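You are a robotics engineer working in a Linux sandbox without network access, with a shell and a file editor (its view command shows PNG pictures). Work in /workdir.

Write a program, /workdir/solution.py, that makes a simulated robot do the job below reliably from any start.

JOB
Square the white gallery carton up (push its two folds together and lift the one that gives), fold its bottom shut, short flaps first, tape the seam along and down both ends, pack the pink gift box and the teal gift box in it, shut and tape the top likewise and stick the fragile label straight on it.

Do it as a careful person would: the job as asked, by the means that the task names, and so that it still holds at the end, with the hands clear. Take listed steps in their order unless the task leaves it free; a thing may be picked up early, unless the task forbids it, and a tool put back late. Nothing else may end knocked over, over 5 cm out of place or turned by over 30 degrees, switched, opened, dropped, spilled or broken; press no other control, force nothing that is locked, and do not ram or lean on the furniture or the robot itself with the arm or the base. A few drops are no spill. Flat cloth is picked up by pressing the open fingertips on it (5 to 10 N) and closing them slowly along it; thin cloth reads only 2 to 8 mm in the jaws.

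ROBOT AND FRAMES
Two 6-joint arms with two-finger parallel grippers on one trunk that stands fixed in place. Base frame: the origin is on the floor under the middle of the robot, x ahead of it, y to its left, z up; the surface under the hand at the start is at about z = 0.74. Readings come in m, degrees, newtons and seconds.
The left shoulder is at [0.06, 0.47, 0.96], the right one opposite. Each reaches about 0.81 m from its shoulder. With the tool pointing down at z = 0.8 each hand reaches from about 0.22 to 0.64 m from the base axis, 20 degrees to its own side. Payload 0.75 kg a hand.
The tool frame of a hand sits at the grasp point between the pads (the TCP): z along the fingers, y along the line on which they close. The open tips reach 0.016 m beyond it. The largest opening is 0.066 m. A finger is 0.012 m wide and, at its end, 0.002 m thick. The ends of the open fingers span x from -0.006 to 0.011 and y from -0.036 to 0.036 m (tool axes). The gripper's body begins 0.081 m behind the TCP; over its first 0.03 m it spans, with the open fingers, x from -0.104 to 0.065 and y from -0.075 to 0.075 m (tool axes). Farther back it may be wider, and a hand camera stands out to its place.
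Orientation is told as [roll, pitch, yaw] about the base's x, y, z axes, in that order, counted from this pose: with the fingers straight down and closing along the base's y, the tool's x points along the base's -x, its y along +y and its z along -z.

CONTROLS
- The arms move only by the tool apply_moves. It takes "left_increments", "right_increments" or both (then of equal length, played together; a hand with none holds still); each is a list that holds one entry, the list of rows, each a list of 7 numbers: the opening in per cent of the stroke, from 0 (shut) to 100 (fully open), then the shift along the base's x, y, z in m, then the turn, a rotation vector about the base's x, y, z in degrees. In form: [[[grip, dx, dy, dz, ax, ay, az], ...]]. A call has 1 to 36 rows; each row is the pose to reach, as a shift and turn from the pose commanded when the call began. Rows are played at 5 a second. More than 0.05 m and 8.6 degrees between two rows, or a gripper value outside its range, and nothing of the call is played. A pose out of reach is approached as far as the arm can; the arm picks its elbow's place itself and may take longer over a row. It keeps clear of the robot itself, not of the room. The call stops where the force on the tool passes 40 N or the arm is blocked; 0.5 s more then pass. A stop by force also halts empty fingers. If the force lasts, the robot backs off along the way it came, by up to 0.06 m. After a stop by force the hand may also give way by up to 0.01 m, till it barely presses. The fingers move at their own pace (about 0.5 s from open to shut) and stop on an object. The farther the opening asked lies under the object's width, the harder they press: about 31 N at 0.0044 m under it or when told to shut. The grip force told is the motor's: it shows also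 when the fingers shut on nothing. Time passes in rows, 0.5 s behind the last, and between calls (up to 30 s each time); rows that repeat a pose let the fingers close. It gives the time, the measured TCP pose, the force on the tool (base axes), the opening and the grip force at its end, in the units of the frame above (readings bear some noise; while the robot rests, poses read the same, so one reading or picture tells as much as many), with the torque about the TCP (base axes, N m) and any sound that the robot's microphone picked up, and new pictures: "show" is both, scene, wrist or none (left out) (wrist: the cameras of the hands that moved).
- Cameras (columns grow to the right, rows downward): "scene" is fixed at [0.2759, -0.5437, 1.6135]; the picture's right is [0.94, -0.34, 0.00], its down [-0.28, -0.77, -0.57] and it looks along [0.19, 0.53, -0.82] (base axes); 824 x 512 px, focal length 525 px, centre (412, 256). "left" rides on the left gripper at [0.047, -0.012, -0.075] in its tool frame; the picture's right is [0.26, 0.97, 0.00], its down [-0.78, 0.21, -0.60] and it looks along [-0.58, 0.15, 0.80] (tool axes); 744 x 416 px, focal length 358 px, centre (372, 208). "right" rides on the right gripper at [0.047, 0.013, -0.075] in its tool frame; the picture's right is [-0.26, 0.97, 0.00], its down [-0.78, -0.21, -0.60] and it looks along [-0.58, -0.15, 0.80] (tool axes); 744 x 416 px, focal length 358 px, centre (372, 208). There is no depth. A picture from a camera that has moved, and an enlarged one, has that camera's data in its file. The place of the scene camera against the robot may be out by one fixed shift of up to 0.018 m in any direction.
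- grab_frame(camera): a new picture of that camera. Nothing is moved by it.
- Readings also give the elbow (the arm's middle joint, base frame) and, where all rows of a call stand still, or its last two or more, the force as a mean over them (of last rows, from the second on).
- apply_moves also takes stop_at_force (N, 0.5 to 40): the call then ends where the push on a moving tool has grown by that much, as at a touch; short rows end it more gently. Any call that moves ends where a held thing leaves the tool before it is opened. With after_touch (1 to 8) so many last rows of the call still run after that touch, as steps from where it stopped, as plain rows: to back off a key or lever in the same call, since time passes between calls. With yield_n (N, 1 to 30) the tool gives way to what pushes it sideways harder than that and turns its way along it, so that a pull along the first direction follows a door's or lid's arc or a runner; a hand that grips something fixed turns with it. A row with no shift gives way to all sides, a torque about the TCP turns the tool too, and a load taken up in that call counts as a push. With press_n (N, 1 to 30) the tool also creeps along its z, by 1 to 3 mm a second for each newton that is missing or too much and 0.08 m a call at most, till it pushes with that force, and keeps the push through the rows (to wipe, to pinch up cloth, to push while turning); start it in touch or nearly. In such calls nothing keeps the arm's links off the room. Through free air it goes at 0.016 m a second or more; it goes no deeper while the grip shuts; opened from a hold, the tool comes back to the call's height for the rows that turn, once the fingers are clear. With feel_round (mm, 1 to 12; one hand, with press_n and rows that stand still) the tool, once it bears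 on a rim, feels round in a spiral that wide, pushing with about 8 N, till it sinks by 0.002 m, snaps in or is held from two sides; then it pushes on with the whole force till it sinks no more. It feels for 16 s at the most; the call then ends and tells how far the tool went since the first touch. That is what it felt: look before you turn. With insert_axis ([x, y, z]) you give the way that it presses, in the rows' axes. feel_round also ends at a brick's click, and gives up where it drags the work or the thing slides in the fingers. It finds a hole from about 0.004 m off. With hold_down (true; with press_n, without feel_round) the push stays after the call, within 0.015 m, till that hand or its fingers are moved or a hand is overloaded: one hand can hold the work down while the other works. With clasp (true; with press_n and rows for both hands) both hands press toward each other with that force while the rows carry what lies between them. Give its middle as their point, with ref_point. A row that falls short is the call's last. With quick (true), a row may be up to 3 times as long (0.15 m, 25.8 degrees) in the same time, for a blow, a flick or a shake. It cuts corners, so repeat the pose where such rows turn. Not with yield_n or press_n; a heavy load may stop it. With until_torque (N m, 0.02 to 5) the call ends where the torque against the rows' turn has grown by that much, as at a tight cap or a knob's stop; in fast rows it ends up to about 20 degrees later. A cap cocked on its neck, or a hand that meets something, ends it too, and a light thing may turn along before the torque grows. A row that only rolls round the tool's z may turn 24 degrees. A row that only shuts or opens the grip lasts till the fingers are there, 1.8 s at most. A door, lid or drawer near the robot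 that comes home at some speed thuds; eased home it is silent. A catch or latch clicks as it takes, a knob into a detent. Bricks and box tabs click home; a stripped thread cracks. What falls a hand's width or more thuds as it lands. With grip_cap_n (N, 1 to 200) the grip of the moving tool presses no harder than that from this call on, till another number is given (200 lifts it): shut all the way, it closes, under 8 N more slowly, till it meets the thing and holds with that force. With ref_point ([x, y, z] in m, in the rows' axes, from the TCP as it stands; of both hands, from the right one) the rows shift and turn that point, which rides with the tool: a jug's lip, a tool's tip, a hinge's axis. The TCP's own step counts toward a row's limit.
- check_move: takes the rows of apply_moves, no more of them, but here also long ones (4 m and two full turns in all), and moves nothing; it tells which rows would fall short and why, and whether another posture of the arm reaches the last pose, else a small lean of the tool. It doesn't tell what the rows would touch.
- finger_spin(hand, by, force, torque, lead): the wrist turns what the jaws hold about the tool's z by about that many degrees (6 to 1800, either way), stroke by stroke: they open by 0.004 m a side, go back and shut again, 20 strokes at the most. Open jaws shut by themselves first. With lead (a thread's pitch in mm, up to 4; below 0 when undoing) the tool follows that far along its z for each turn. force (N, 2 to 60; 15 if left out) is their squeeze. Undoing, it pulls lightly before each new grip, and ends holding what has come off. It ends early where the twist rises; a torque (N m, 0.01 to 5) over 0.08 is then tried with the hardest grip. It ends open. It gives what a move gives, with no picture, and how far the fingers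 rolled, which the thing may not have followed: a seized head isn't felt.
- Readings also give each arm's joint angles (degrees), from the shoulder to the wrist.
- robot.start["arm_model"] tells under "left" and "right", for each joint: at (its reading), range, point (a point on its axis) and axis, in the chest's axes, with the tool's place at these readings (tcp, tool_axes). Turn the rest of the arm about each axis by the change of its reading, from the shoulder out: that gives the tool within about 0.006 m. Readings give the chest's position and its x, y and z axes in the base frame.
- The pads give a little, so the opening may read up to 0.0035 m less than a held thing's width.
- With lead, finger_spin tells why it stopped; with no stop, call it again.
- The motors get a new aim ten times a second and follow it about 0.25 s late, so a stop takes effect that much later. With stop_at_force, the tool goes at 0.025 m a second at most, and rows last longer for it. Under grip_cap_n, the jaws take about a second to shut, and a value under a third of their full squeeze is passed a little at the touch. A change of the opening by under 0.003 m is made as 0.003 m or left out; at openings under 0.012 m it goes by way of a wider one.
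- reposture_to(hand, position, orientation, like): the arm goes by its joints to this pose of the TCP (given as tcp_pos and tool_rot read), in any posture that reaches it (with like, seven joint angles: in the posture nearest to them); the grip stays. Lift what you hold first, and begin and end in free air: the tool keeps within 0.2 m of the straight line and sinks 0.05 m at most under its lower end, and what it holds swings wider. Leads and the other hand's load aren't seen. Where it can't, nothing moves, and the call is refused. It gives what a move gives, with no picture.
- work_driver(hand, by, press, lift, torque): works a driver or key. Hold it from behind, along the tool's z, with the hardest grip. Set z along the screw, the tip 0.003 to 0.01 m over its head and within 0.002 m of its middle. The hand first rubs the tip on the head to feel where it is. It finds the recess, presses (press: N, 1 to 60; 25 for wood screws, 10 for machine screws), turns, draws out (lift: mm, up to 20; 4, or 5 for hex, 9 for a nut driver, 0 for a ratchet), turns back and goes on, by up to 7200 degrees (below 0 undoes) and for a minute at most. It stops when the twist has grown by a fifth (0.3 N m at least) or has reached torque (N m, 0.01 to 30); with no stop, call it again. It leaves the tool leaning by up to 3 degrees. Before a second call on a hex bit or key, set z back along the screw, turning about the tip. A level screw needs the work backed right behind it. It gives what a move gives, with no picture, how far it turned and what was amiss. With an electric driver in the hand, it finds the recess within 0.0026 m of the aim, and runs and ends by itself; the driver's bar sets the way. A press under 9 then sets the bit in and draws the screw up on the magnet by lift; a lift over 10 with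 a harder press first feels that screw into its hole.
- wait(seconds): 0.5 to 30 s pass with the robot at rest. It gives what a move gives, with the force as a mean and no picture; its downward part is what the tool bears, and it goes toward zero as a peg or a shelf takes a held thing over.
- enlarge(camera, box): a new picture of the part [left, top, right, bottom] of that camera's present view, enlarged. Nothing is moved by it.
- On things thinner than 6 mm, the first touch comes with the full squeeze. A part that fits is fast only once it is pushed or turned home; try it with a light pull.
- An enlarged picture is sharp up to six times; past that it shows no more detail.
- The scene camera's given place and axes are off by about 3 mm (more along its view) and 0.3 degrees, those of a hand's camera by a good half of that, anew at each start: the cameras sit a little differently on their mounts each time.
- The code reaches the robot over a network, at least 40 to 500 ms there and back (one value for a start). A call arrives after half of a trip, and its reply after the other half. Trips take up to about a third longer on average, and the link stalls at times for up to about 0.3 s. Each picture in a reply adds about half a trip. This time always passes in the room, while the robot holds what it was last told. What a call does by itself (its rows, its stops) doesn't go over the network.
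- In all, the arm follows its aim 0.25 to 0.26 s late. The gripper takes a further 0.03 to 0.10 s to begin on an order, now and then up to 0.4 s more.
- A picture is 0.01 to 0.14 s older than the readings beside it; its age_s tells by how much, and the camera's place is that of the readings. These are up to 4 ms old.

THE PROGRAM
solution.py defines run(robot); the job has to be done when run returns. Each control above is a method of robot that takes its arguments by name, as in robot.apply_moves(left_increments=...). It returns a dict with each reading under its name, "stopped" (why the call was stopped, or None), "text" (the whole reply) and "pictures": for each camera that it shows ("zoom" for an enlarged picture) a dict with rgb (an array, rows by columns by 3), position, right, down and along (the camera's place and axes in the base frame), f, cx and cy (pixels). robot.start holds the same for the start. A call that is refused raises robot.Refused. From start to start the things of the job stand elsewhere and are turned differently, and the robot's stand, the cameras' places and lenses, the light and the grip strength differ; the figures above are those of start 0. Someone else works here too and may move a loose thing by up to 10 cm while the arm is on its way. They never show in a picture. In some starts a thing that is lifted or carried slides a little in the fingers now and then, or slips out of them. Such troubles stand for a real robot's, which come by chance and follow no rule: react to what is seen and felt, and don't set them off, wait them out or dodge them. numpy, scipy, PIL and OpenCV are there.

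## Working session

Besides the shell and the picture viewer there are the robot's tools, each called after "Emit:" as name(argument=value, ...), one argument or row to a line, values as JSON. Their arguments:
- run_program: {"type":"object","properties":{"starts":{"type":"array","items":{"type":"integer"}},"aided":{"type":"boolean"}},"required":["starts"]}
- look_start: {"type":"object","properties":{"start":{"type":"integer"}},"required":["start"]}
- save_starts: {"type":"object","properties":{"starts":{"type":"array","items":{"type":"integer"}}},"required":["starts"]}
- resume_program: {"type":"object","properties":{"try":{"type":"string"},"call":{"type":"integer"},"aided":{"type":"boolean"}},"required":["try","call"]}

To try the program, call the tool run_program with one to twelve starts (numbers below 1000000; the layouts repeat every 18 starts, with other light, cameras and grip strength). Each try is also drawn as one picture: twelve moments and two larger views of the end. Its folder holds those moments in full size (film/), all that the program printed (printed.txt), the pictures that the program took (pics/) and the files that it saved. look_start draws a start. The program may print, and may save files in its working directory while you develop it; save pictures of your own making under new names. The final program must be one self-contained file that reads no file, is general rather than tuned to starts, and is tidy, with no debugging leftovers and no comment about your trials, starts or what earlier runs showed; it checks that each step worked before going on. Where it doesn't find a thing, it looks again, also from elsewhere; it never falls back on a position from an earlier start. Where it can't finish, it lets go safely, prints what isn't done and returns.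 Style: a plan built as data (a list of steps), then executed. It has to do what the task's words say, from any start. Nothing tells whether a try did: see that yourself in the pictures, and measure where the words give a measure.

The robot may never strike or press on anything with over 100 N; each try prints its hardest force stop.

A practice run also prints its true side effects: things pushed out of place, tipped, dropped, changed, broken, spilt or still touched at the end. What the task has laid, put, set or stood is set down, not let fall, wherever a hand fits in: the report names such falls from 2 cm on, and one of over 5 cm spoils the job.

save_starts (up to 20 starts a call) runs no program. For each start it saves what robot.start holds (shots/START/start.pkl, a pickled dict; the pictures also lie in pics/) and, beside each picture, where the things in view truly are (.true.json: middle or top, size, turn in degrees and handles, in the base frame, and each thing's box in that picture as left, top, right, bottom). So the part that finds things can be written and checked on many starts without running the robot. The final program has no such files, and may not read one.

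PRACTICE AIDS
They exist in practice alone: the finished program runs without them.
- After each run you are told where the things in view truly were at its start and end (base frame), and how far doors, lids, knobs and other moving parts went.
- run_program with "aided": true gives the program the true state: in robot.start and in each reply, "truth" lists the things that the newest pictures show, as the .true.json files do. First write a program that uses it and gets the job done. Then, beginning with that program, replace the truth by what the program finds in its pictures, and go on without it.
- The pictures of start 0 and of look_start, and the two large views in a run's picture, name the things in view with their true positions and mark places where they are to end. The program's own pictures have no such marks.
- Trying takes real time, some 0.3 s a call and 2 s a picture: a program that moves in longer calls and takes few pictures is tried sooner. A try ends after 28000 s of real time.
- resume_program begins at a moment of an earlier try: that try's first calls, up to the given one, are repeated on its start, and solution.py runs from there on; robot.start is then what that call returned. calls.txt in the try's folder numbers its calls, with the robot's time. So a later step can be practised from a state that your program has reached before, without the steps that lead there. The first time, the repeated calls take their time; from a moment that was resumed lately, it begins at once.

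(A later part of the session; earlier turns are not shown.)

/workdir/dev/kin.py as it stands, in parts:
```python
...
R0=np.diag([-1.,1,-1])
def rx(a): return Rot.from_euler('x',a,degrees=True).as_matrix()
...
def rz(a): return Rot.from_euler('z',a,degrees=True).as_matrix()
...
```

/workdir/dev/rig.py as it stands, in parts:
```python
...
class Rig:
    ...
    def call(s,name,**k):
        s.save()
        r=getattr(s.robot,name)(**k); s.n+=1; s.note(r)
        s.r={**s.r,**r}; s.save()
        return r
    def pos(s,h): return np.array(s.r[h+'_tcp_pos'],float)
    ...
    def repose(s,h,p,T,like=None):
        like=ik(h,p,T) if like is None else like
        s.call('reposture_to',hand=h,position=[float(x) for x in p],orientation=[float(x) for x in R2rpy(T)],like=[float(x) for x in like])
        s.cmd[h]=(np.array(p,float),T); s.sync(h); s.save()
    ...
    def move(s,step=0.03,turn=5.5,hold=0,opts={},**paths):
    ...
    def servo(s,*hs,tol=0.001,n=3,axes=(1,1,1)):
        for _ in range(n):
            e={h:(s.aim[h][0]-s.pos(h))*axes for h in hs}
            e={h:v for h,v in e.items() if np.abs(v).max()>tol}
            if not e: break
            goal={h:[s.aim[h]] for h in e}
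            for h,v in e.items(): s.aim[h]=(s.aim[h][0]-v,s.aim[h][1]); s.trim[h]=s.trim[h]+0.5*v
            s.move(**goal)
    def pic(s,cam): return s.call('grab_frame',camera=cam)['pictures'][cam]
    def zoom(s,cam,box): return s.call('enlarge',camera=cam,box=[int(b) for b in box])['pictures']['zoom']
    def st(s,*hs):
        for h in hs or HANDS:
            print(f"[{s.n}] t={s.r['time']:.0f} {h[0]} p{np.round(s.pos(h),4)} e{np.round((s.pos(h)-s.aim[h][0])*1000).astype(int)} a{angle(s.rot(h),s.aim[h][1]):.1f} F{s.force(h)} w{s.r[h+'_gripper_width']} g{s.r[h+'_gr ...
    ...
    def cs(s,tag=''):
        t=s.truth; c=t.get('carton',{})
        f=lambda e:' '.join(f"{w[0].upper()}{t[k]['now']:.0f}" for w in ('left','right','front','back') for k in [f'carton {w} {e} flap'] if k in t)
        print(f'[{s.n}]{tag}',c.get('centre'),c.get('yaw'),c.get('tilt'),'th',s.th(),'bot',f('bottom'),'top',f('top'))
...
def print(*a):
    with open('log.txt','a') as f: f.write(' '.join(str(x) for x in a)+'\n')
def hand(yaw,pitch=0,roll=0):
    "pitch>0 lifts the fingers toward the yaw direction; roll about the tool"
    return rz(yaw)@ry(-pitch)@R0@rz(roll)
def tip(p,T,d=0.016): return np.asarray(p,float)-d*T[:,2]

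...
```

```bash
cd /workdir; python3 - <<'E'
import json,glob
for s in range(18):
    T={}
    for x in sorted(glob.glob(f'/workdir/shots/{s}/pics/*.true.json')):
        d=json.load(open(x))
        for t in (d if isinstance(d,list) else d.get('things',d)): T[t['name'].replace('white gallery ','')]=t
    f=lambda k:(T[k]['centre'][:2]+[T[k].get('yaw')]) if k in T else None
    print(s,f('carton'),'pink',f('pink gift box'),'teal',f('teal gift box'),'lab',f('fragile label'),'gun',f('red tape gun'))
E
cat > dev/e7.py <<'E'
def run(robot):
    g=Rig(robot)
    cx,cy,_=g.truth['carton']['centre']
    TL=hand(0,15); TR=rx(45)@R0
    a=np.array([cx-0.145,cy+0.0,0.0])
    g.repose('left',tip(a+[0,0,0.86],TL),TL)
    # lower finger of the right hand
    low=lambda p,T: tip(p,T)+0.033*T[:,1]*np.sign(T[2,1])
    b=np.array([cx-0.03,cy-0.255,0])
    g.repose('right',low(b+[0,0,0.88],TR),TR)
    g.move(left=[(None,None,60),(tip(a+[0,0,0.76],TL),TL)],right=[(None,None,100),(low(b+[0,0,0.765],TR),TR)]); g.st()
    g.move(left=[(tip(a+[0,0,0.72],TL),)],step=0.003,opts=dict(stop_at_force=14))
    g.move(right=[(low(b+[0,0,0.72],TR),)],step=0.003,opts=dict(stop_at_force=14)); g.st()
    L=g.pos('left'); R=g.pos('right'); g.mem.update(L=L,R=R)
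    g.move(left=[(L+[0,0,0.012],TL),(L+[0,0,0.004],TL)],step=0.005); g.servo('left',axes=(0,0,1),tol=0.0007); g.st()
    g.move(left=[(L+[0.030,0,0.004],TL)],step=0.005); g.st(); g.cs()
    g.zoom('scene',[330,120,630,340]); g.pic('left'); g.pic('right')
    g.move(left=[(g.aim['left'][0]-[0,0,0.02],TL)],step=0.002,opts=dict(stop_at_force=14)); g.st(); g.cs()
    g.zoom('scene',[330,120,630,340]); g.pic('left')
E
dev/mk dev/e7.py
```

```text
0 [0.47, -0.123, -90.0] pink [0.365, 0.158, -86.0] teal [0.498, 0.142, -96.0] lab [0.591, 0.168, -96.0] gun None
1 None pink [0.409, 0.09, -75.0] teal [0.528, 0.114, -74.0] lab [0.648, 0.107, -89.0] gun None
2 [0.52, -0.12, -90.0] pink [0.408, 0.117, -95.0] teal [0.548, 0.159, -75.0] lab [0.647, 0.14, -91.0] gun None
3 [0.42, -0.02, -90.0] pink [0.307, 0.255, -101.0] teal [0.438, 0.261, -112.0] lab [0.54, 0.263, -86.0] gun None
4 [0.419, -0.072, -90.0] pink [0.304, 0.213, -76.0] teal [0.417, 0.17, -101.0] lab [0.531, 0.221, -100.0] gun None
5 [0.42, -0.12, -90.0] pink [0.33, 0.139, -87.0] teal [0.414, 0.127, -99.0] lab [0.522, 0.158, -79.0] gun None
6 [0.47, -0.02, -90.0] pink [0.379, 0.22, -93.0] teal [0.473, 0.229, -105.0] lab [0.585, 0.26, -93.0] gun None
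7 [0.42, -0.02, -90.0] pink [0.302, 0.265, -81.0] teal [0.408, 0.231, -88.0] lab [0.542, 0.253, -86.0] gun None
8 [0.42, -0.02, -90.0] pink [0.304, 0.223, -79.0] teal [0.434, 0.27, -120.0] lab [0.548, 0.262, -82.0] gun None
9 [0.47, -0.12, -90.0] pink [0.38, 0.121, -83.0] teal [0.477, 0.134, -87.0] lab [0.584, 0.148, -88.0] gun None
10 [0.47, -0.07, -90.0] pink [0.384, 0.211, -86.0] teal [0.47, 0.209, -83.0] lab [0.586, 0.203, -84.0] gun None
11 [0.42, -0.07, -90.0] pink [0.307, 0.181, -75.0] teal [0.414, 0.178, -98.0] lab [0.548, 0.209, -85.0] gun None
12 [0.467, -0.122, -91.0] pink [0.384, 0.135, -81.0] teal [0.475, 0.17, -82.0] lab [0.595, 0.151, -95.0] gun None
13 [0.42, -0.17, -90.0] pink [0.321, 0.111, -72.0] teal [0.42, 0.093, -92.0] lab [0.524, 0.097, -70.0] gun None
14 None pink [0.42, 0.136, -100.0] teal [0.527, 0.148, -85.0] lab [0.638, 0.158, -85.0] gun None
15 [0.42, -0.12, -90.0] pink [0.311, 0.145, -89.0] teal [0.435, 0.158, -94.0] lab [0.536, 0.142, -86.0] gun None
16 [0.42, -0.02, -90.0] pink [0.306, 0.225, -108.0] teal [0.43, 0.257, -107.0] lab [0.55, 0.254, -86.0] gun None
17 [0.42, -0.07, -90.0] pink [0.33, 0.168, -72.0] teal [0.423, 0.19, -93.0] lab [0.554, 0.19, -90.0] gun None
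```

Emit:
run_program(
  starts=[7],
  aided=true,
)

```text
start 7: the program ran to its end; ended at 24 s after 16 calls; force stops 0; side effects: pk carton left bottom is still touched; picture: runs/013_start7/film.png
truly, at the start (base frame, m): white gallery carton middle [0.42, -0.02, 0.742], turned -90.0 degrees; pink gift box middle [0.302, 0.265, 0.757], turned -81.0 degrees; white gallery carton inside top [0.375, -0.02, 0.813], turned -90.0 degrees; teal gift box middle [0.408, 0.231, 0.757], turned -88.0 degrees; fragile label middle [0.542, 0.253, 0.815], turned -86.0 degrees; white gallery carton left bottom flap middle [0.338, 0.01, 0.748], turned to 0.0 degrees (shut 90.0, open 0.0); white gallery carton front bottom flap middle [0.334, -0.02, 0.742], turned to 0.0 degrees (shut 90.0, open 0.0); white gallery carton left wall middle [0.42, 0.01, 0.748], turned to 2.0 degrees (shut 90.0, open 0.0); white gallery carton back bottom flap middle [0.334, -0.16, 0.751], turned to 0.0 degrees (shut 90.0, open 0.0); white gallery carton back wall middle [0.42, -0.16, 0.751], turned to 178.0 degrees (shut 90.0, open 0.0); white gallery carton left top flap middle [0.502, 0.01, 0.748], turned to 0.0 degrees (shut 90.0, open 0.0); white gallery carton front top flap middle [0.506, -0.02, 0.742], turned to 0.0 degrees (shut 90.0, open 0.0); white gallery carton back top flap middle [0.506, -0.16, 0.751], turned to 0.0 degrees (shut 90.0, open 0.0); label feeder middle [0.568, 0.254, 0.777], turned -86.0 degrees
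truly, at the end (base frame, m): white gallery carton middle [0.423, -0.024, 0.742], turned -90.0 degrees; pink gift box middle [0.302, 0.265, 0.757], turned -81.0 degrees; white gallery carton inside top [0.379, -0.023, 0.813], turned -90.0 degrees; teal gift box middle [0.408, 0.231, 0.757], turned -88.0 degrees; fragile label middle [0.542, 0.253, 0.815], turned -86.0 degrees; white gallery carton left bottom flap middle [0.341, 0.007, 0.748], turned to 0.4 degrees (shut 90.0, open 0.0); white gallery carton left wall middle [0.423, 0.007, 0.748], turned to 2.0 degrees (shut 90.0, open 0.0); white gallery carton front bottom flap middle [0.337, -0.023, 0.742], turned to 0.0 degrees (shut 90.0, open 0.0); white gallery carton right wall middle [0.423, -0.194, 0.744], turned to 2.0 degrees (shut 90.0, open 0.0); white gallery carton right bottom flap middle [0.341, -0.193, 0.744], turned to -0.0 degrees (shut 90.0, open 0.0); white gallery carton back wall middle [0.423, -0.163, 0.751], turned to 178.0 degrees (shut 90.0, open 0.0); white gallery carton back bottom flap middle [0.337, -0.163, 0.751], turned to 0.0 degrees (shut 90.0, open 0.0); white gallery carton right top flap middle [0.505, -0.194, 0.744], turned to -0.0 degrees (shut 90.0, open 0.0); white gallery carton left top flap middle [0.506, 0.006, 0.748], turned to 0.0 degrees (shut 90.0, open 0.0); white gallery carton front top flap middle [0.51, -0.024, 0.742], turned to 0.0 degrees (shut 90.0, open 0.0); white gallery carton back top flap middle [0.509, -0.164, 0.751], turned to 0.0 degrees (shut 90.0, open 0.0)
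truly, parts that move: white gallery carton left bottom flap turns from 90 (shut) to 0 (open) degrees: 0 at the start, 0 to 0.5 on the way, 0.4 at the end; white gallery carton front bottom flap turns from 90 (shut) to 0 (open) degrees: 0 at the start, 0 to 0 on the way, 0 at the end; white gallery carton left wall turns from 90 (shut) to 0 (open) degrees: 2 at the start, 2 to 2 on the way, 2 at the end; white gallery carton back bottom flap turns from 90 (shut) to 0 (open) degrees: 0 at the start, 0 to 0 on the way, 0 at the end; white gallery carton back wall turns from 90 (shut) to 0 (open) degrees: 178 at the start, 178 to 178 on the way, 178 at the end; white gallery carton left top flap turns from 90 (shut) to 0 (open) degrees: 0 at the start, 0 to 0 on the way, 0 at the end; white gallery carton front top flap turns from 90 (shut) to 0 (open) degrees: 0 at the start, 0 to 0 on the way, 0 at the end; white gallery carton back top flap turns from 90 (shut) to 0 (open) degrees: 0 at the start, 0 to 0 on the way, 0 at the end
```

```bash
cd /workdir; d=$(dev/last); cat $d/log.txt; ls $d/pics; python3 dev/mont.py pics/m.png 2 1 $d/pics/*{zoom,left,right}.png; cat dev/mont.py
```

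```text
[3] t=8 l p[2.994e-01 7.000e-04 7.749e-01] e[29 21 -1] a10.3 F[ 1.3 -3.3  3.8] w0.0401 g0.1
[3] t=8 r p[ 0.3912 -0.2633  0.8024] e[1 0 3] a0.4 F[3.3 0.7 4. ] w0.066 g0.1
[5] t=13 l p[ 0.2992 -0.0008  0.7688] e[0 0 0] a0.1 F[ 0.5  0.1 -0.5] w0.0401 g0.1
[5] t=13 r p[ 0.3972 -0.2628  0.7754] e[0 0 0] a0.0 F[-0.7 -0.9  2.7] w0.065 g0.1
[9] t=17 l p[0.3063 0.0035 0.7712] e[ 7  4 -2] a7.2 F[ 2.3 -7.5 -3.9] w0.0401 g0.0
[9] t=17 r p[ 0.3971 -0.2625  0.7757] e[0 0 0] a0.2 F[ 0.5 -0.7  0.8] w0.0658 g0.1
[10] t=19 l p[0.3613 0.0119 0.7732] e[32 13  0] a10.3 F[-8.1 13.4  2.9] w0.0401 g0.0
[10] t=19 r p[ 0.3971 -0.2624  0.7757] e[0 0 0] a0.3 F[-1.1 -1.2  0.2] w0.0658 g0.1
[10] [0.421, -0.021, 0.742] -90.0 0 th 2.0 bot L0 F-0 B0 top L0 F0 B0
[14] t=23 l p[0.3653 0.0075 0.7686] e[0 0 0] a0.0 F[  5.6 -11.3   2.3] w0.0396 g0.0
[14] t=23 r p[ 0.3972 -0.2623  0.7758] e[0 1 0] a0.3 F[-0.3 -1.3 -0.4] w0.066 g0.0
[14] [0.423, -0.024, 0.742] -90.0 0 th 2.0 bot L0 R-0 F0 B0 top L0 R-0 F0 B0
000_left.json
000_left.png
000_right.json
000_right.png
000_scene.json
000_scene.png
014_zoom.json
014_zoom.png
015_left.json
015_left.png
016_right.json
016_right.png
018_zoom.json
018_zoom.png
019_left.json
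019_left.png
import sys
from PIL import Image, ImageDraw
def mont(files,out,cols=2,scale=1.0):
    ims=[Image.open(f).convert('RGB') for f in files]
    w=max(i.width for i in ims); h=max(i.height for i in ims)
    w=int(w*scale);h=int(h*scale)
    rows=(len(ims)+cols-1)//cols
    M=Image.new('RGB',(w*cols,h*rows))
    for k,(i,f) in enumerate(zip(ims,files)):
        i=i.resize((int(i.width*scale),int(i.height*scale)),Image.LANCZOS)
        d=ImageDraw.Draw(i); d.rectangle([0,0,130,12],fill=(0,0,0)); d.text((2,0),f.split('/')[-1],fill=(255,255,0))
        M.paste(i,((k%cols)*w,(k//cols)*h))
    M.save(out)
if __name__=='__main__':
    mont(sys.argv[4:],sys.argv[1],int(sys.argv[2]),float(sys.argv[3]))
```

View /workdir/pics/m.png

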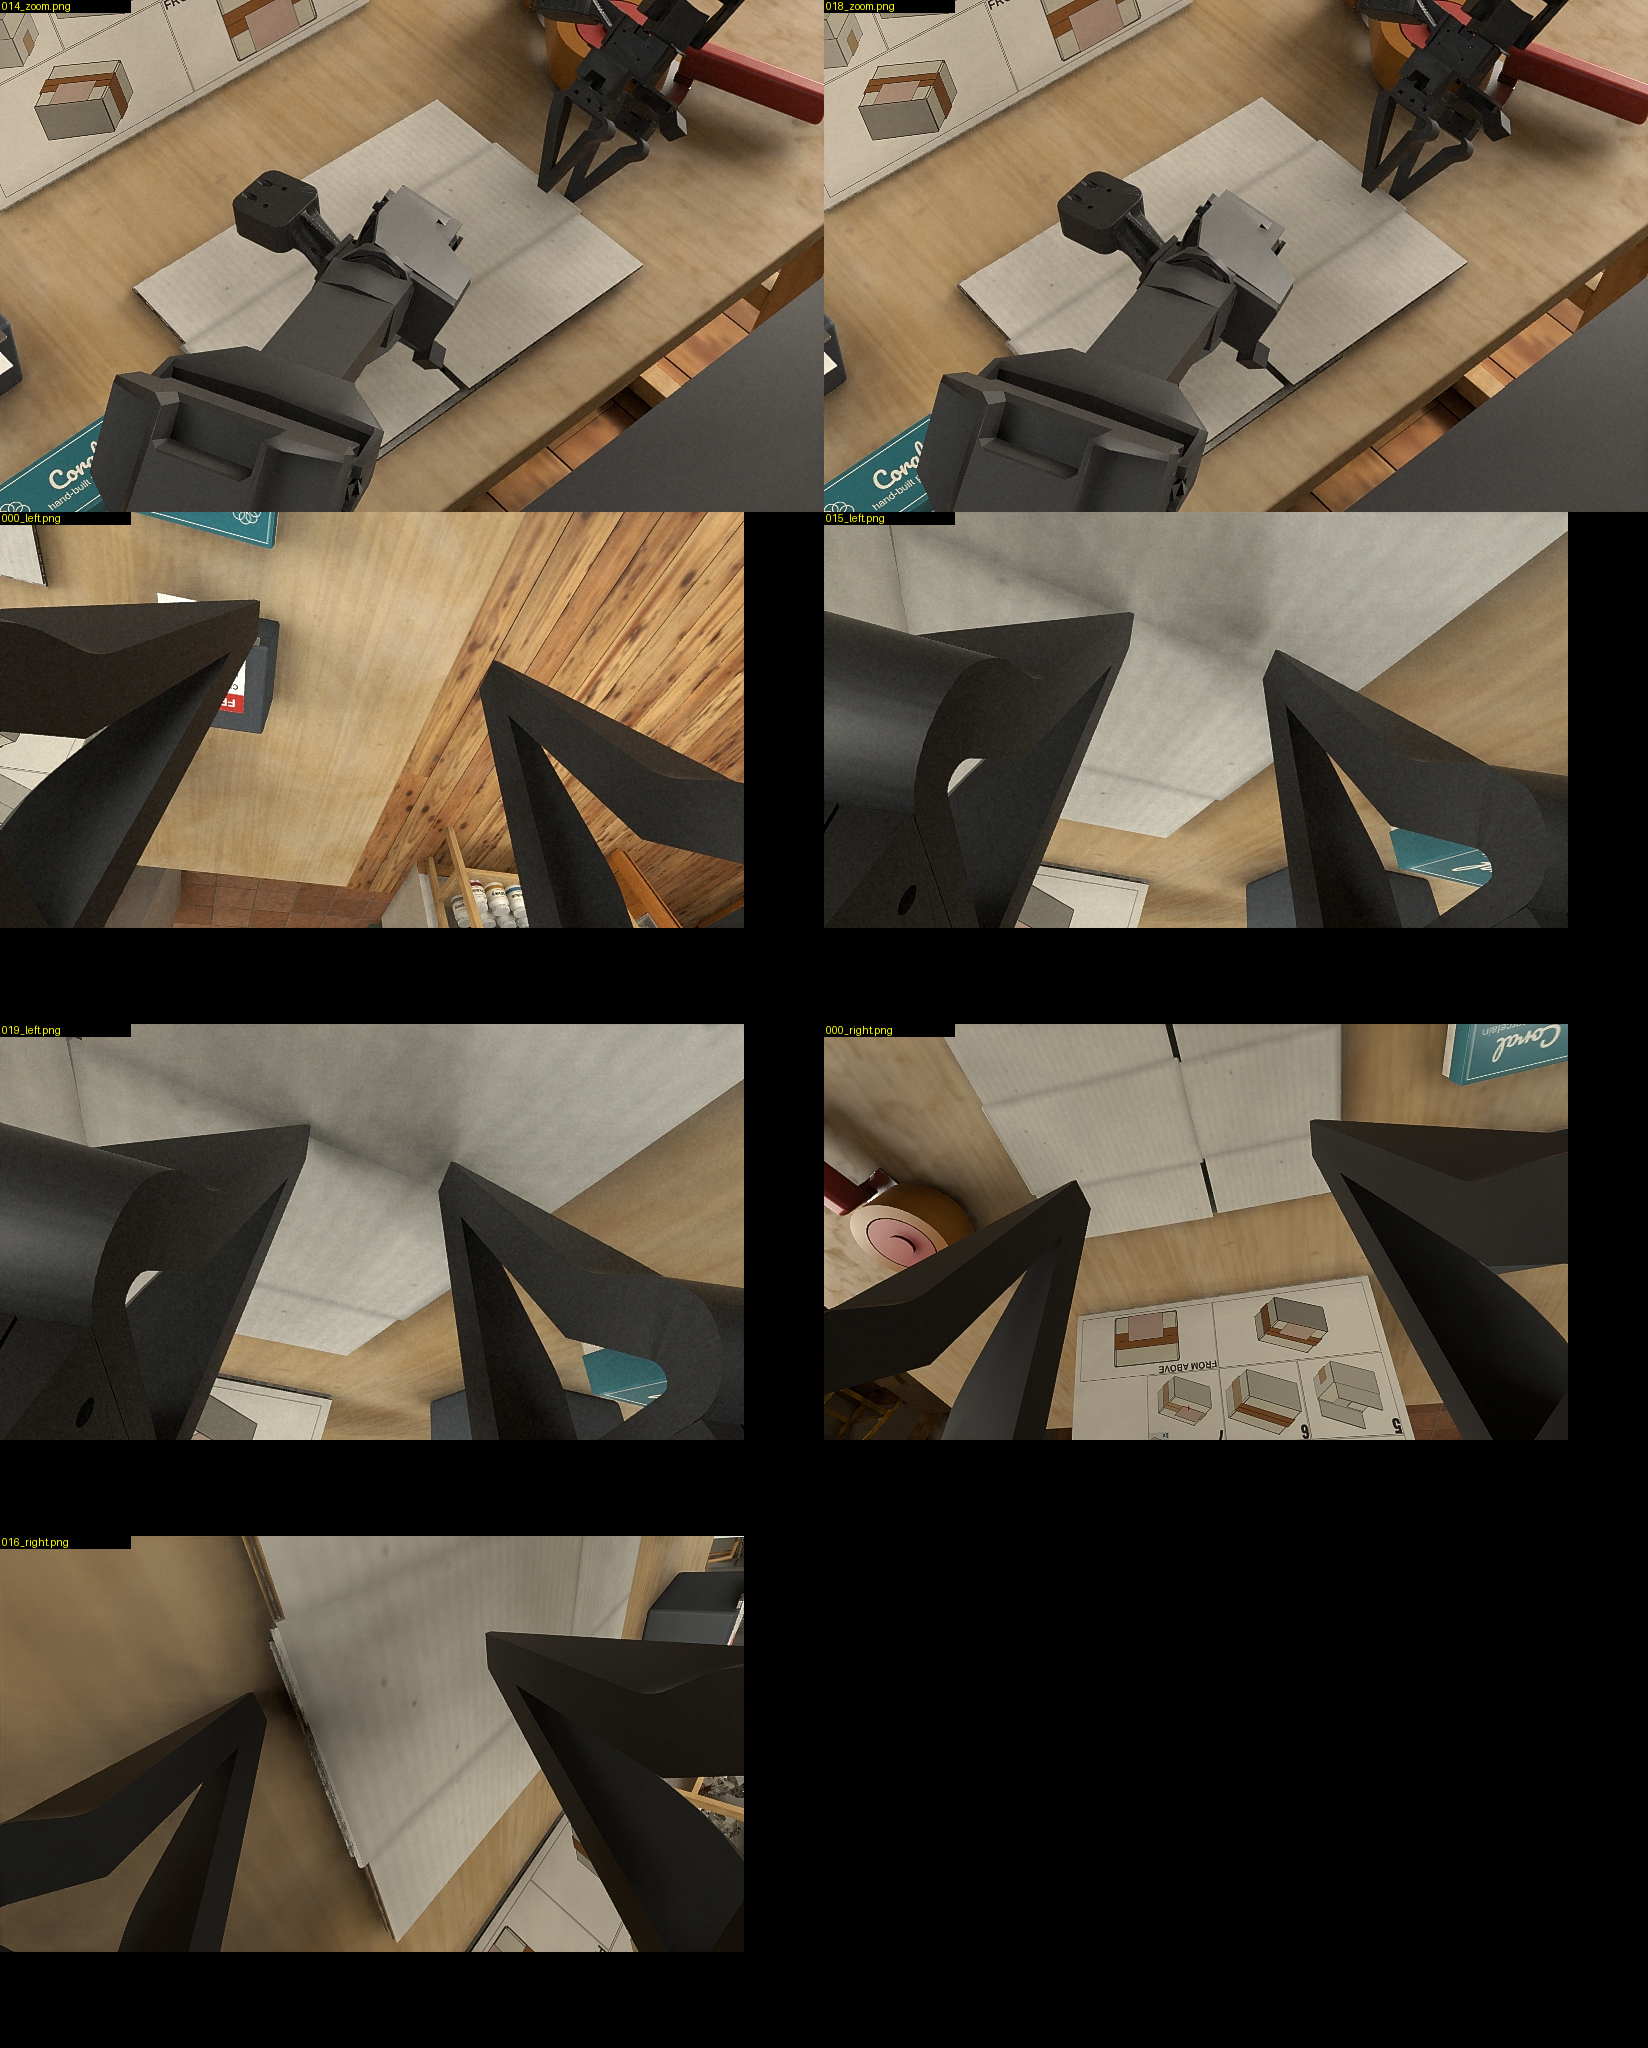

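```bash
cd /workdir; d=$(dev/last); python3 - <<E
import pickle
for n in (1,3):
    s=pickle.load(open('$d/st/%d.pkl'%n,'rb')); print(s['r']['text'][:1500]); print(s['cmd']['left'][0],s['aim']['left'][0]); print('--')
E
head -5 $d/calls.txt | cut -c1-300
```

```text
time: 2.5
left_tcp_pos: [0.2988, 0.0049, 0.86]
left_tool_rot: [1.0, -13.6, 10.1]
left_ft_force: [1.4, 39.3, -4.6]
left_wrist_torque: [-3.61, 1.01, 1.14]
left_gripper_width: 0.066
left_gripper_force: 0.0
left_joint angles: [67.9, 38.4, 0.0, 71.9, -14.5, 68.5, 83.4]
left_elbow: [0.1479, 0.2539, 1.1581]
right_tcp_pos: [0.3669, -0.0383, 1.0209]
right_tool_rot: [-3.0, 0.3, -0.8]
right_ft_force: [4.7, -9.4, 7.9]
right_wrist_torque: [0.2, -0.1, 0.37]
right_gripper_width: 0.0614
right_gripper_force: 0.0
right_joint angles: [55.1, 44.0, 0.0, 29.3, -1.5, 109.3, 55.4]
right_elbow: [0.204, -0.2641, 1.134]
chest position: [0.0, 0.0001, 0.9599]
chest axes: [[1.0, 0.0, 0.0], [0.0, 1.0, 0.0], [0.0, 0.0, 1.0]]
[ 0.2708589  -0.02        0.87545481] [0.2988 0.0049 0.86  ]
--
time: 7.6
left_tcp_pos: [0.2994, 0.0007, 0.7749]
left_tool_rot: [-0.6, -14.1, 10.4]
left_ft_force: [1.3, -3.3, 3.8]
left_wrist_torque: [0.13, 0.14, 0.1]
left_gripper_width: 0.0401
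left_gripper_force: 0.1
left_joint angles: [68.1, 46.0, 0.0, 75.4, -16.5, 56.2, 87.3]
left_elbow: [0.156, 0.2313, 1.125]
right_tcp_pos: [0.3912, -0.2633, 0.8024]
right_tool_rot: [44.8, -0.3, -0.2]
right_ft_force: [3.3, 0.7, 4.0]
right_wrist_torque: [0.18, 0.16, 0.2]
right_gripper_width: 0.066
right_gripper_force: 0.1
right_joint angles: [11.3, 26.1, 0.0, 123.7, 71.2, 46.7, -47.8]
right_elbow: [0.2421, -0.4339, 1.2031]
left joints allow a turn about the tool's z of: [260.0, -80.0]
right joints allow a turn about the tool's z of: [220.0, -120.0]
chest position: [0.0, 0.0001, 0.9599]
chest axes: [[1.0, 0.0, 0.0], [0.0, 1.0, 0.0], [0.0, 0.0, 1.0]]
[ 0.27022867 -0.02279611  0.7809373 ] [ 0.2708589  -0.02        0.77545481]
--
1 2.5 s reposture_to
2 5.7 s reposture_to
3 7.6 s apply_moves
4 9.6 s apply_moves
5 12.9 s apply_moves
```

```bash
cd /workdir; python3 - <<'E'
s=open('dev/e7.py').read()
l="    g.repose('left',tip(a+[0,0,0.86],TL),TL)\n"
s=s.replace(l,'').replace("    g.move(left=[(None,None,60)",l+"    g.move(left=[(None,None,60)")
s=s.replace("g.zoom('scene',[330,120,630,340]); g.pic('left'); g.pic('right')","g.pic('left')")
open('dev/e7.py','w').write(s)
E
dev/mk dev/e7.py
```

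```text
(no output)
```

Emit:
run_program(
  starts=[7],
  aided=true,
)

```text
start 7: the program ran to its end; ended at 23 s after 14 calls; force stops 0; side effects: pk carton front bottom is still touched; picture: runs/014_start7/film.png
truly, at the start (base frame, m): white gallery carton middle [0.42, -0.02, 0.742], turned -90.0 degrees; pink gift box middle [0.302, 0.265, 0.757], turned -81.0 degrees; white gallery carton inside top [0.375, -0.02, 0.813], turned -90.0 degrees; teal gift box middle [0.408, 0.231, 0.757], turned -88.0 degrees; fragile label middle [0.542, 0.253, 0.815], turned -86.0 degrees; white gallery carton left bottom flap middle [0.338, 0.01, 0.748], turned to 0.0 degrees (shut 90.0, open 0.0); white gallery carton front bottom flap middle [0.334, -0.02, 0.742], turned to 0.0 degrees (shut 90.0, open 0.0); white gallery carton left wall middle [0.42, 0.01, 0.748], turned to 2.0 degrees (shut 90.0, open 0.0); white gallery carton back bottom flap middle [0.334, -0.16, 0.751], turned to 0.0 degrees (shut 90.0, open 0.0); white gallery carton back wall middle [0.42, -0.16, 0.751], turned to 178.0 degrees (shut 90.0, open 0.0); white gallery carton left top flap middle [0.502, 0.01, 0.748], turned to 0.0 degrees (shut 90.0, open 0.0); white gallery carton front top flap middle [0.506, -0.02, 0.742], turned to 0.0 degrees (shut 90.0, open 0.0); white gallery carton back top flap middle [0.506, -0.16, 0.751], turned to 0.0 degrees (shut 90.0, open 0.0); label feeder middle [0.568, 0.254, 0.777], turned -86.0 degrees
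truly, at the end (base frame, m): white gallery carton middle [0.441, -0.025, 0.742], turned -93.0 degrees; pink gift box middle [0.302, 0.265, 0.757], turned -81.0 degrees; white gallery carton inside top [0.396, -0.023, 0.814], turned -93.0 degrees; teal gift box middle [0.408, 0.231, 0.757], turned -88.0 degrees; fragile label middle [0.542, 0.253, 0.815], turned -86.0 degrees; white gallery carton front bottom flap middle [0.354, -0.021, 0.742], turned to -0.0 degrees (shut 90.0, open 0.0); white gallery carton left bottom flap middle [0.36, 0.009, 0.748], turned to 0.4 degrees (shut 90.0, open 0.0); white gallery carton right wall middle [0.433, -0.195, 0.744], turned to 2.0 degrees (shut 90.0, open 0.0); white gallery carton right bottom flap middle [0.351, -0.191, 0.744], turned to -0.0 degrees (shut 90.0, open 0.0); white gallery carton back wall middle [0.434, -0.165, 0.751], turned to 178.0 degrees (shut 90.0, open 0.0); white gallery carton back bottom flap middle [0.348, -0.161, 0.751], turned to 0.0 degrees (shut 90.0, open 0.0); white gallery carton left wall middle [0.442, 0.005, 0.748], turned to 2.0 degrees (shut 90.0, open 0.0); white gallery carton right top flap middle [0.515, -0.199, 0.744], turned to -0.0 degrees (shut 90.0, open 0.0); white gallery carton back top flap middle [0.521, -0.169, 0.751], turned to 0.0 degrees (shut 90.0, open 0.0); red tape gun middle [0.45, -0.435, 0.769], turned 20.0 degrees; white gallery carton left top flap middle [0.524, 0.001, 0.748], turned to 0.0 degrees (shut 90.0, open 0.0)
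truly, parts that move: white gallery carton left bottom flap turns from 90 (shut) to 0 (open) degrees: 0 at the start, 0 to 0.4 on the way, 0.4 at the end; white gallery carton front bottom flap turns from 90 (shut) to 0 (open) degrees: 0 at the start, 0 to 0 on the way, -0 at the end; white gallery carton left wall turns from 90 (shut) to 0 (open) degrees: 2 at the start, 2 to 2 on the way, 2 at the end; white gallery carton back bottom flap turns from 90 (shut) to 0 (open) degrees: 0 at the start, 0 to 0 on the way, 0 at the end; white gallery carton back wall turns from 90 (shut) to 0 (open) degrees: 178 at the start, 178 to 178 on the way, 178 at the end; white gallery carton left top flap turns from 90 (shut) to 0 (open) degrees: 0 at the start, 0 to 0 on the way, 0 at the end; white gallery carton front top flap turns from 90 (shut) to 0 (open) degrees: 0 at the start, 0 to 0 on the way, 0 at the end; white gallery carton back top flap turns from 90 (shut) to 0 (open) degrees: 0 at the start, 0 to 0 on the way, 0 at the end
```

```bash
cd /workdir; d=$(dev/last); cat $d/log.txt; python3 dev/mont.py pics/m.png 2 0.8 $(ls $d/pics/*.png | grep -v /000)
```

```text
[3] t=6 l p[ 0.27   -0.0206  0.7777] e[-1 -1  2] a0.2 F[0.3 0.3 2.3] w0.0401 g0.1
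[3] t=6 r p[ 0.3918 -0.2636  0.8022] e[ 2 -1  3] a0.5 F[ 3.8 -0.5  4.1] w0.066 g0.0
[5] t=13 l p[ 0.2704 -0.0228  0.7589] e[0 0 0] a0.2 F[ 1.9 -7.7  1.5] w0.0398 g0.2
[5] t=13 r p[ 0.3972 -0.2631  0.7755] e[0 0 0] a0.0 F[-0.8 -1.9  1.4] w0.0653 g0.1
[9] t=17 l p[ 0.2736 -0.0318  0.7624] e[ 3 -9 -1] a1.1 F[ 0.6 -1.2 -1.5] w0.0401 g0.1
[9] t=17 r p[ 0.3971 -0.2628  0.7758] e[0 0 0] a0.2 F[-0.6 -1.8  0.6] w0.0658 g0.1
[10] t=19 l p[ 0.302  -0.0301  0.7623] e[ 2 -7 -1] a0.9 F[-6.1 14.4  2.3] w0.0401 g0.0
[10] t=19 r p[ 0.3971 -0.2628  0.7758] e[0 0 0] a0.2 F[-1.6  0.1  0.6] w0.0658 g0.0
[10] [0.436, -0.022, 0.742] -93.0 0 th 2.0 bot L0 F0 B0 top L0 F0 B0
[12] t=22 l p[ 0.3061 -0.0356  0.7603] e[0 0 0] a0.0 F[0.  2.7 0.2] w0.0398 g0.1
[12] t=22 r p[ 0.3974 -0.2626  0.776 ] e[0 1 1] a0.4 F[1.1 0.9 1.5] w0.066 g0.1
[12] [0.441, -0.025, 0.742] -93.0 0 th 2.0 bot L0 R-0 F-0 B0 top L0 F0 B0
```

View /workdir/pics/m.png

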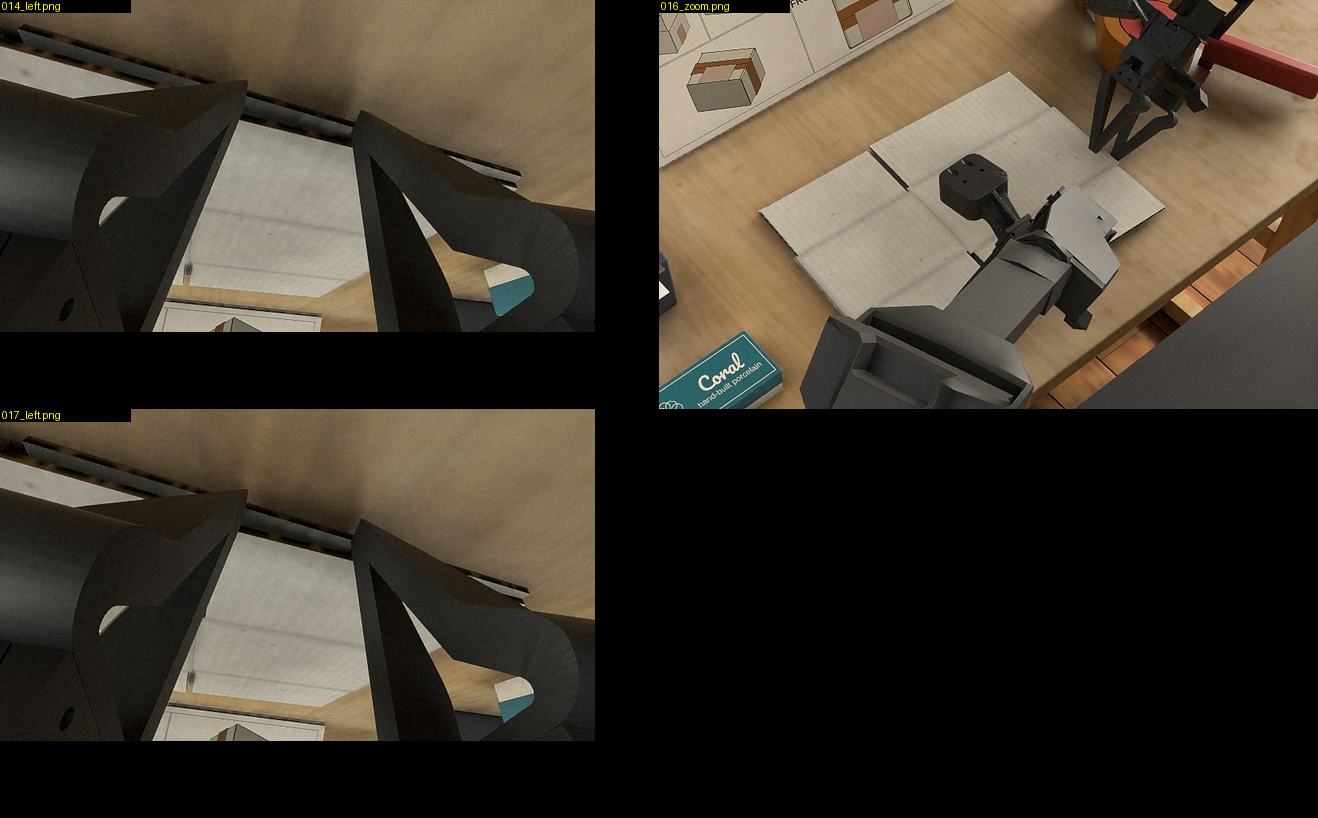

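```bash
cd /workdir; cat > dev/e8.py <<'E'
def run(robot):
    g=Rig(robot)
    c=np.array(g.truth['carton']['centre']); yaw=g.truth['carton']['yaw']+90; c[2]=0.7435
    Rz=rz(yaw); W=lambda p: c+Rz@np.array(p)
    TR=rx(45)@R0
    low=lambda p,T: tip(p,T)+0.033*T[:,1]*np.sign(T[2,1])
    g.move(left=[(g.aim['left'][0]-[0,0,0.003],)],hold=2); g.st('left')
    R=g.mem['R']; off=R-low([R[0],R[1],0.74],TR); off[:2]=0; print(off)
    C=lambda th,d=0: W([-0.02,-0.1-0.14*np.cos(np.radians(th))+d,0.14*np.sin(np.radians(th))-0.0035])
    p=C(0,-0.01); p[2]=0.7415
    g.move(right=[(low(p,TR)+off,TR)],step=0.005); g.servo('right'); g.st('right')
    p=C(0,0.006); p[2]=0.741
    g.move(right=[(low(p,TR)+off,TR)],step=0.003); g.st(); g.cs(); g.pic('right')
    for th in (6,12,20,28):
        g.move(right=[(low(C(th,0.006),TR)+off,TR)],step=0.004); g.st(); g.cs()
    g.zoom('scene',[330,120,630,340]); g.pic('right')
    g.move(right=[(low(C(28,-0.03),TR)+off,TR)],step=0.01); g.cs()
    g.call('wait',seconds=3); g.cs(); g.zoom('scene',[330,120,630,340])
E
dev/mk dev/e8.py 014 14
```

```text
(no output)
```

Emit:
resume_program(
  try="014_start7",
  call=14,
  aided=true,
)

```text
start 7: the program ran to its end; ended at 42 s after 15 calls; force stops 0; side effects: none; picture: runs/015_start7/film.png
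truly, at the start (base frame, m): white gallery carton middle [0.42, -0.02, 0.742], turned -90.0 degrees; pink gift box middle [0.302, 0.265, 0.757], turned -81.0 degrees; white gallery carton inside top [0.375, -0.02, 0.813], turned -90.0 degrees; teal gift box middle [0.408, 0.231, 0.757], turned -88.0 degrees; fragile label middle [0.542, 0.253, 0.815], turned -86.0 degrees; white gallery carton left bottom flap middle [0.338, 0.01, 0.748], turned to 0.0 degrees (shut 90.0, open 0.0); white gallery carton front bottom flap middle [0.334, -0.02, 0.742], turned to 0.0 degrees (shut 90.0, open 0.0); white gallery carton left wall middle [0.42, 0.01, 0.748], turned to 2.0 degrees (shut 90.0, open 0.0); white gallery carton back bottom flap middle [0.334, -0.16, 0.751], turned to 0.0 degrees (shut 90.0, open 0.0); white gallery carton back wall middle [0.42, -0.16, 0.751], turned to 178.0 degrees (shut 90.0, open 0.0); white gallery carton left top flap middle [0.502, 0.01, 0.748], turned to 0.0 degrees (shut 90.0, open 0.0); white gallery carton front top flap middle [0.506, -0.02, 0.742], turned to 0.0 degrees (shut 90.0, open 0.0); white gallery carton back top flap middle [0.506, -0.16, 0.751], turned to 0.0 degrees (shut 90.0, open 0.0); label feeder middle [0.568, 0.254, 0.777], turned -86.0 degrees
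truly, at the end (base frame, m): white gallery carton middle [0.45, -0.021, 0.742], turned -91.0 degrees; pink gift box middle [0.302, 0.265, 0.757], turned -81.0 degrees; white gallery carton inside top [0.406, -0.02, 0.814], turned -91.0 degrees; teal gift box middle [0.408, 0.231, 0.757], turned -88.0 degrees; fragile label middle [0.542, 0.253, 0.815], turned -86.0 degrees; white gallery carton front bottom flap middle [0.364, -0.019, 0.742], turned to 0.6 degrees (shut 90.0, open 0.0); white gallery carton left bottom flap middle [0.368, 0.011, 0.748], turned to -0.2 degrees (shut 90.0, open 0.0); white gallery carton right bottom flap middle [0.364, -0.189, 0.744], turned to -0.0 degrees (shut 90.0, open 0.0); white gallery carton right wall middle [0.446, -0.191, 0.744], turned to 2.0 degrees (shut 90.0, open 0.0); white gallery carton back bottom flap middle [0.361, -0.159, 0.751], turned to -0.0 degrees (shut 90.0, open 0.0); white gallery carton back wall middle [0.447, -0.161, 0.751], turned to 178.0 degrees (shut 90.0, open 0.0); white gallery carton left wall middle [0.451, 0.009, 0.748], turned to 2.0 degrees (shut 90.0, open 0.0); white gallery carton right top flap middle [0.529, -0.193, 0.744], turned to -0.1 degrees (shut 90.0, open 0.0); white gallery carton back top flap middle [0.533, -0.163, 0.75], turned to 0.6 degrees (shut 90.0, open 0.0); red tape gun middle [0.45, -0.435, 0.769], turned 20.0 degrees; white gallery carton front top flap middle [0.536, -0.023, 0.742], turned to 0.0 degrees (shut 90.0, open 0.0)
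truly, parts that move: white gallery carton left bottom flap turns from 90 (shut) to 0 (open) degrees: 0 at the start, -0.3 to 1.8 on the way, -0.2 at the end; white gallery carton front bottom flap turns from 90 (shut) to 0 (open) degrees: 0 at the start, -1.5 to 0.8 on the way, 0.6 at the end; white gallery carton left wall turns from 90 (shut) to 0 (open) degrees: 2 at the start, 2 to 2.9 on the way, 2 at the end; white gallery carton back bottom flap turns from 90 (shut) to 0 (open) degrees: 0 at the start, 0 to 1.2 on the way, -0 at the end; white gallery carton back wall turns from 90 (shut) to 0 (open) degrees: 178 at the start, 177.1 to 178 on the way, 178 at the end; white gallery carton left top flap turns from 90 (shut) to 0 (open) degrees: 0 at the start, 0 to 0.3 on the way, 0.3 at the end; white gallery carton front top flap turns from 90 (shut) to 0 (open) degrees: 0 at the start, 0 to 0 on the way, 0 at the end; white gallery carton back top flap turns from 90 (shut) to 0 (open) degrees: 0 at the start, 0 to 0.6 on the way, 0.6 at the end
```

```bash
cd /workdir; d=$(dev/last); cat $d/log.txt; python3 dev/mont.py pics/m.png 2 0.8 $(ls $d/pics/*.png | grep -v /000)
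```

```text
[15] t=24 l p[ 0.3073 -0.0377  0.7597] e[ 1 -2  2] a0.7 F[-5.1 13.6 12. ] w0.0394 g0.0
[0.         0.         0.00085177]
[18] t=27 r p[ 0.4089 -0.2614  0.777 ] e[1 0 0] a0.6 F[ 9.4  2.4 -8.2] w0.066 g0.0
[19] t=29 l p[ 0.3081 -0.0381  0.7595] e[ 2 -3  2] a0.9 F[-3.8 10.5 10.5] w0.0391 g0.0
[19] t=29 r p[ 0.4148 -0.2507  0.7763] e[ 6 -5  0] a1.9 F[-7.5 -8.2  4.3] w0.066 g0.1
[19] [0.442, -0.024, 0.742] -91.0 0 th 2.7 bot L0 R-0 F-0 B0 top L0 F0 B0
[21] t=31 l p[ 0.3074 -0.0386  0.7595] e[ 1 -3  2] a0.9 F[-4.5 10.  12.4] w0.0389 g0.1
[21] t=31 r p[ 0.413  -0.2488  0.7869] e[ 4 -4 -3] a1.4 F[ 11.4  -2.  -10.3] w0.066 g0.1
[21] [0.441, -0.023, 0.757] -91.0 6 th 2.4 bot L2 R-0 F-1 B0 top L0 R-0 F0 B0
[22] t=32 l p[ 0.3069 -0.0389  0.759 ] e[ 1 -3  2] a0.9 F[-4.2  8.9 10.3] w0.0396 g0.0
[22] t=32 r p[ 0.412  -0.2458  0.8028] e[ 3 -3 -2] a1.5 F[10.  -1.5 -8.9] w0.066 g0.0
[22] [0.438, -0.02, 0.778] -90.0 16 th 2.8 bot L2 R-0 F-2 B0 top L0 R-0 F0 B0
[23] t=34 l p[ 0.307  -0.0391  0.7588] e[ 1 -4  2] a0.9 F[-5.1 10.2 11.9] w0.0396 g0.0
[23] t=34 r p[ 0.4106 -0.2411  0.8196] e[ 1 -4 -4] a1.0 F[-1.9 -5.8 -7.7] w0.066 g0.1
[23] [0.43, -0.016, 0.8] -89.0 28 th 2.9 bot L1 R-0 F-1 B0 top L0 R-0 F0 B0
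[24] t=36 l p[ 0.3071 -0.0391  0.7589] e[ 1 -4  2] a0.9 F[-4.1  8.  11.7] w0.0396 g0.1
[24] t=36 r p[ 0.4124 -0.2328  0.8374] e[ 3 -4 -4] a1.1 F[-0.5 -6.6 -7. ] w0.066 g0.0
[24] [0.419, -0.009, 0.82] -87.0 39 th 2.0 bot L-0 R-1 F1 B1 top L0 R-0 F0 B0
[27] [0.45, -0.021, 0.742] -91.0 0 th 2.0 bot L-0 R-0 F1 B-0 top L0 R-0 F0 B1
[28] [0.45, -0.021, 0.742] -91.0 0 th 2.0 bot L-0 R-0 F1 B-0 top L0 R-0 F0 B1
```

View /workdir/pics/m.png

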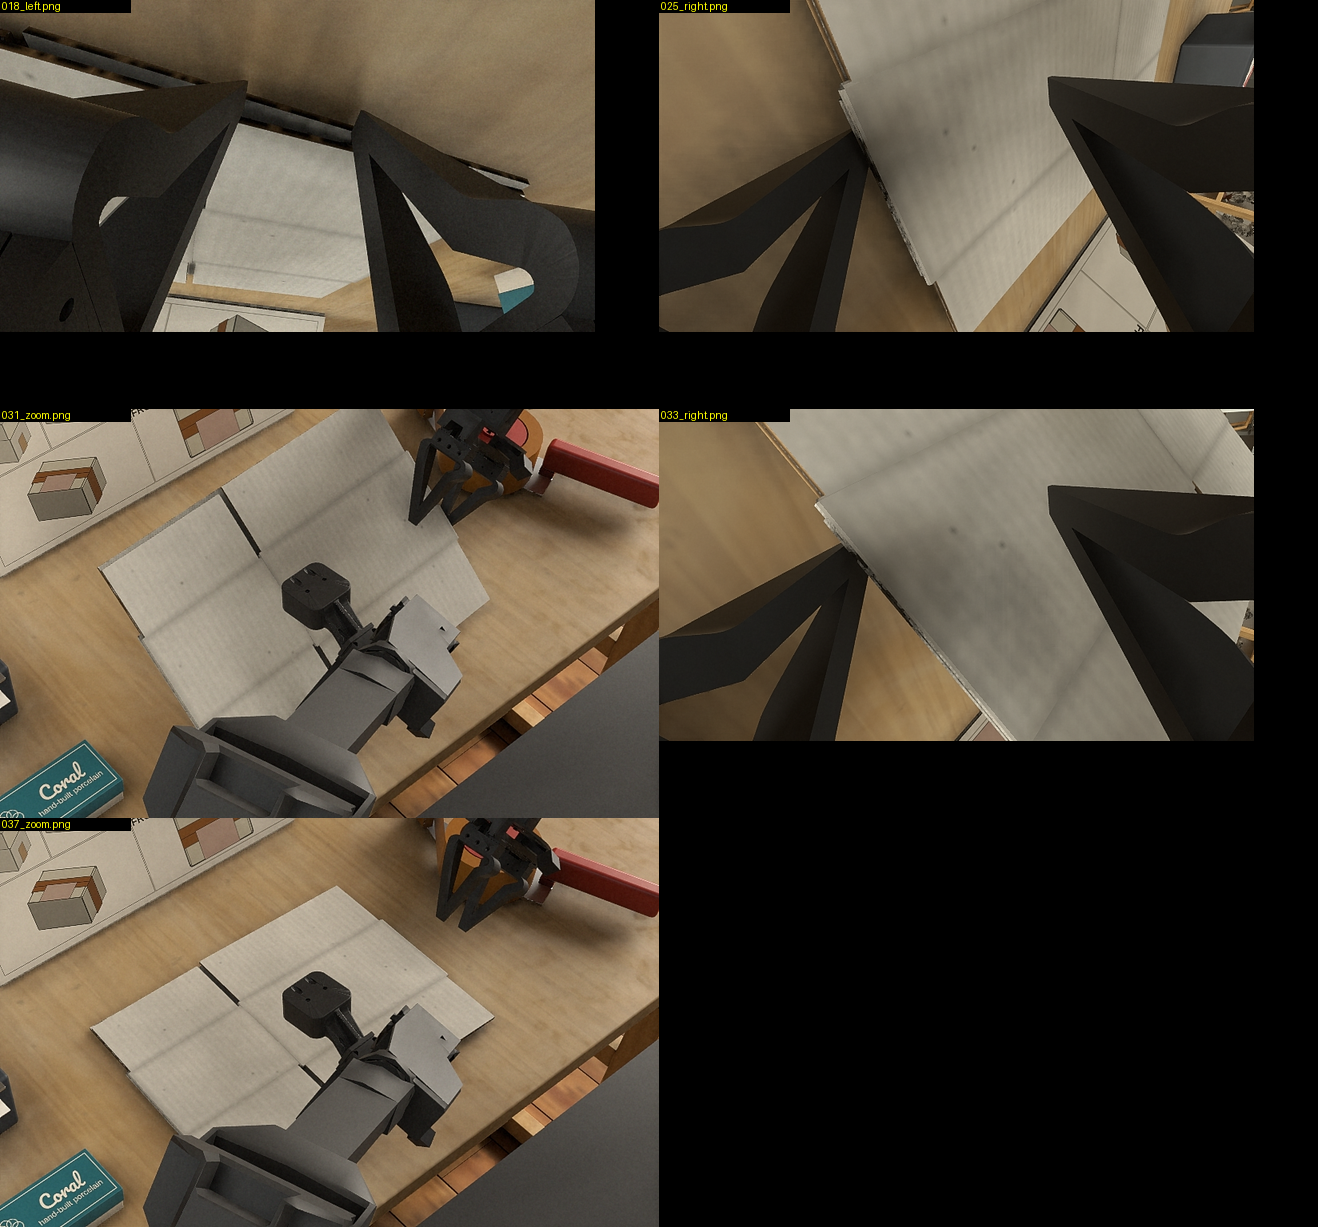

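```bash
cd /workdir; cat > dev/e8.py <<'E'
def run(robot):
    g=Rig(robot)
    c=np.array(g.truth['carton']['centre']); yaw=g.truth['carton']['yaw']+90; c[2]=0.7435
    Rz=rz(yaw); W=lambda p: c+Rz@np.array(p)
    TR=rx(45)@R0
    low=lambda p,T: tip(p,T)+0.033*T[:,1]*np.sign(T[2,1])
    g.move(left=[(g.aim['left'][0]-[0,0,0.003],)],hold=2); g.st('left')
    R=g.mem['R']; off=R-low([R[0],R[1],0.74],TR); off[:2]=0; print(off)
    C=lambda th,d=0: W([-0.116,-0.1-0.137*np.cos(np.radians(th))+d,0.137*np.sin(np.radians(th))-0.0035])
    p=C(0,-0.015); p[2]=0.7435
    g.move(right=[(low(p,TR)+off,TR)],step=0.01); g.servo('right'); g.st('right')
    p=C(0,0.006); p[2]=0.741
    g.move(right=[(low(p,TR)+off,TR)],step=0.003); g.st(); g.cs(); g.pic('right')
    for th in (6,12,20,28):
        g.move(right=[(low(C(th,0.006),TR)+off,TR)],step=0.004); g.st(); g.cs()
    g.zoom('scene',[330,120,630,340]); g.pic('right')
    g.move(right=[(low(C(28,-0.03),TR)+off,TR)],step=0.01); g.cs()
    g.call('wait',seconds=3); g.cs(); g.zoom('scene',[330,120,630,340])
E
dev/mk dev/e8.py 014 14
```

```text
(no output)
```

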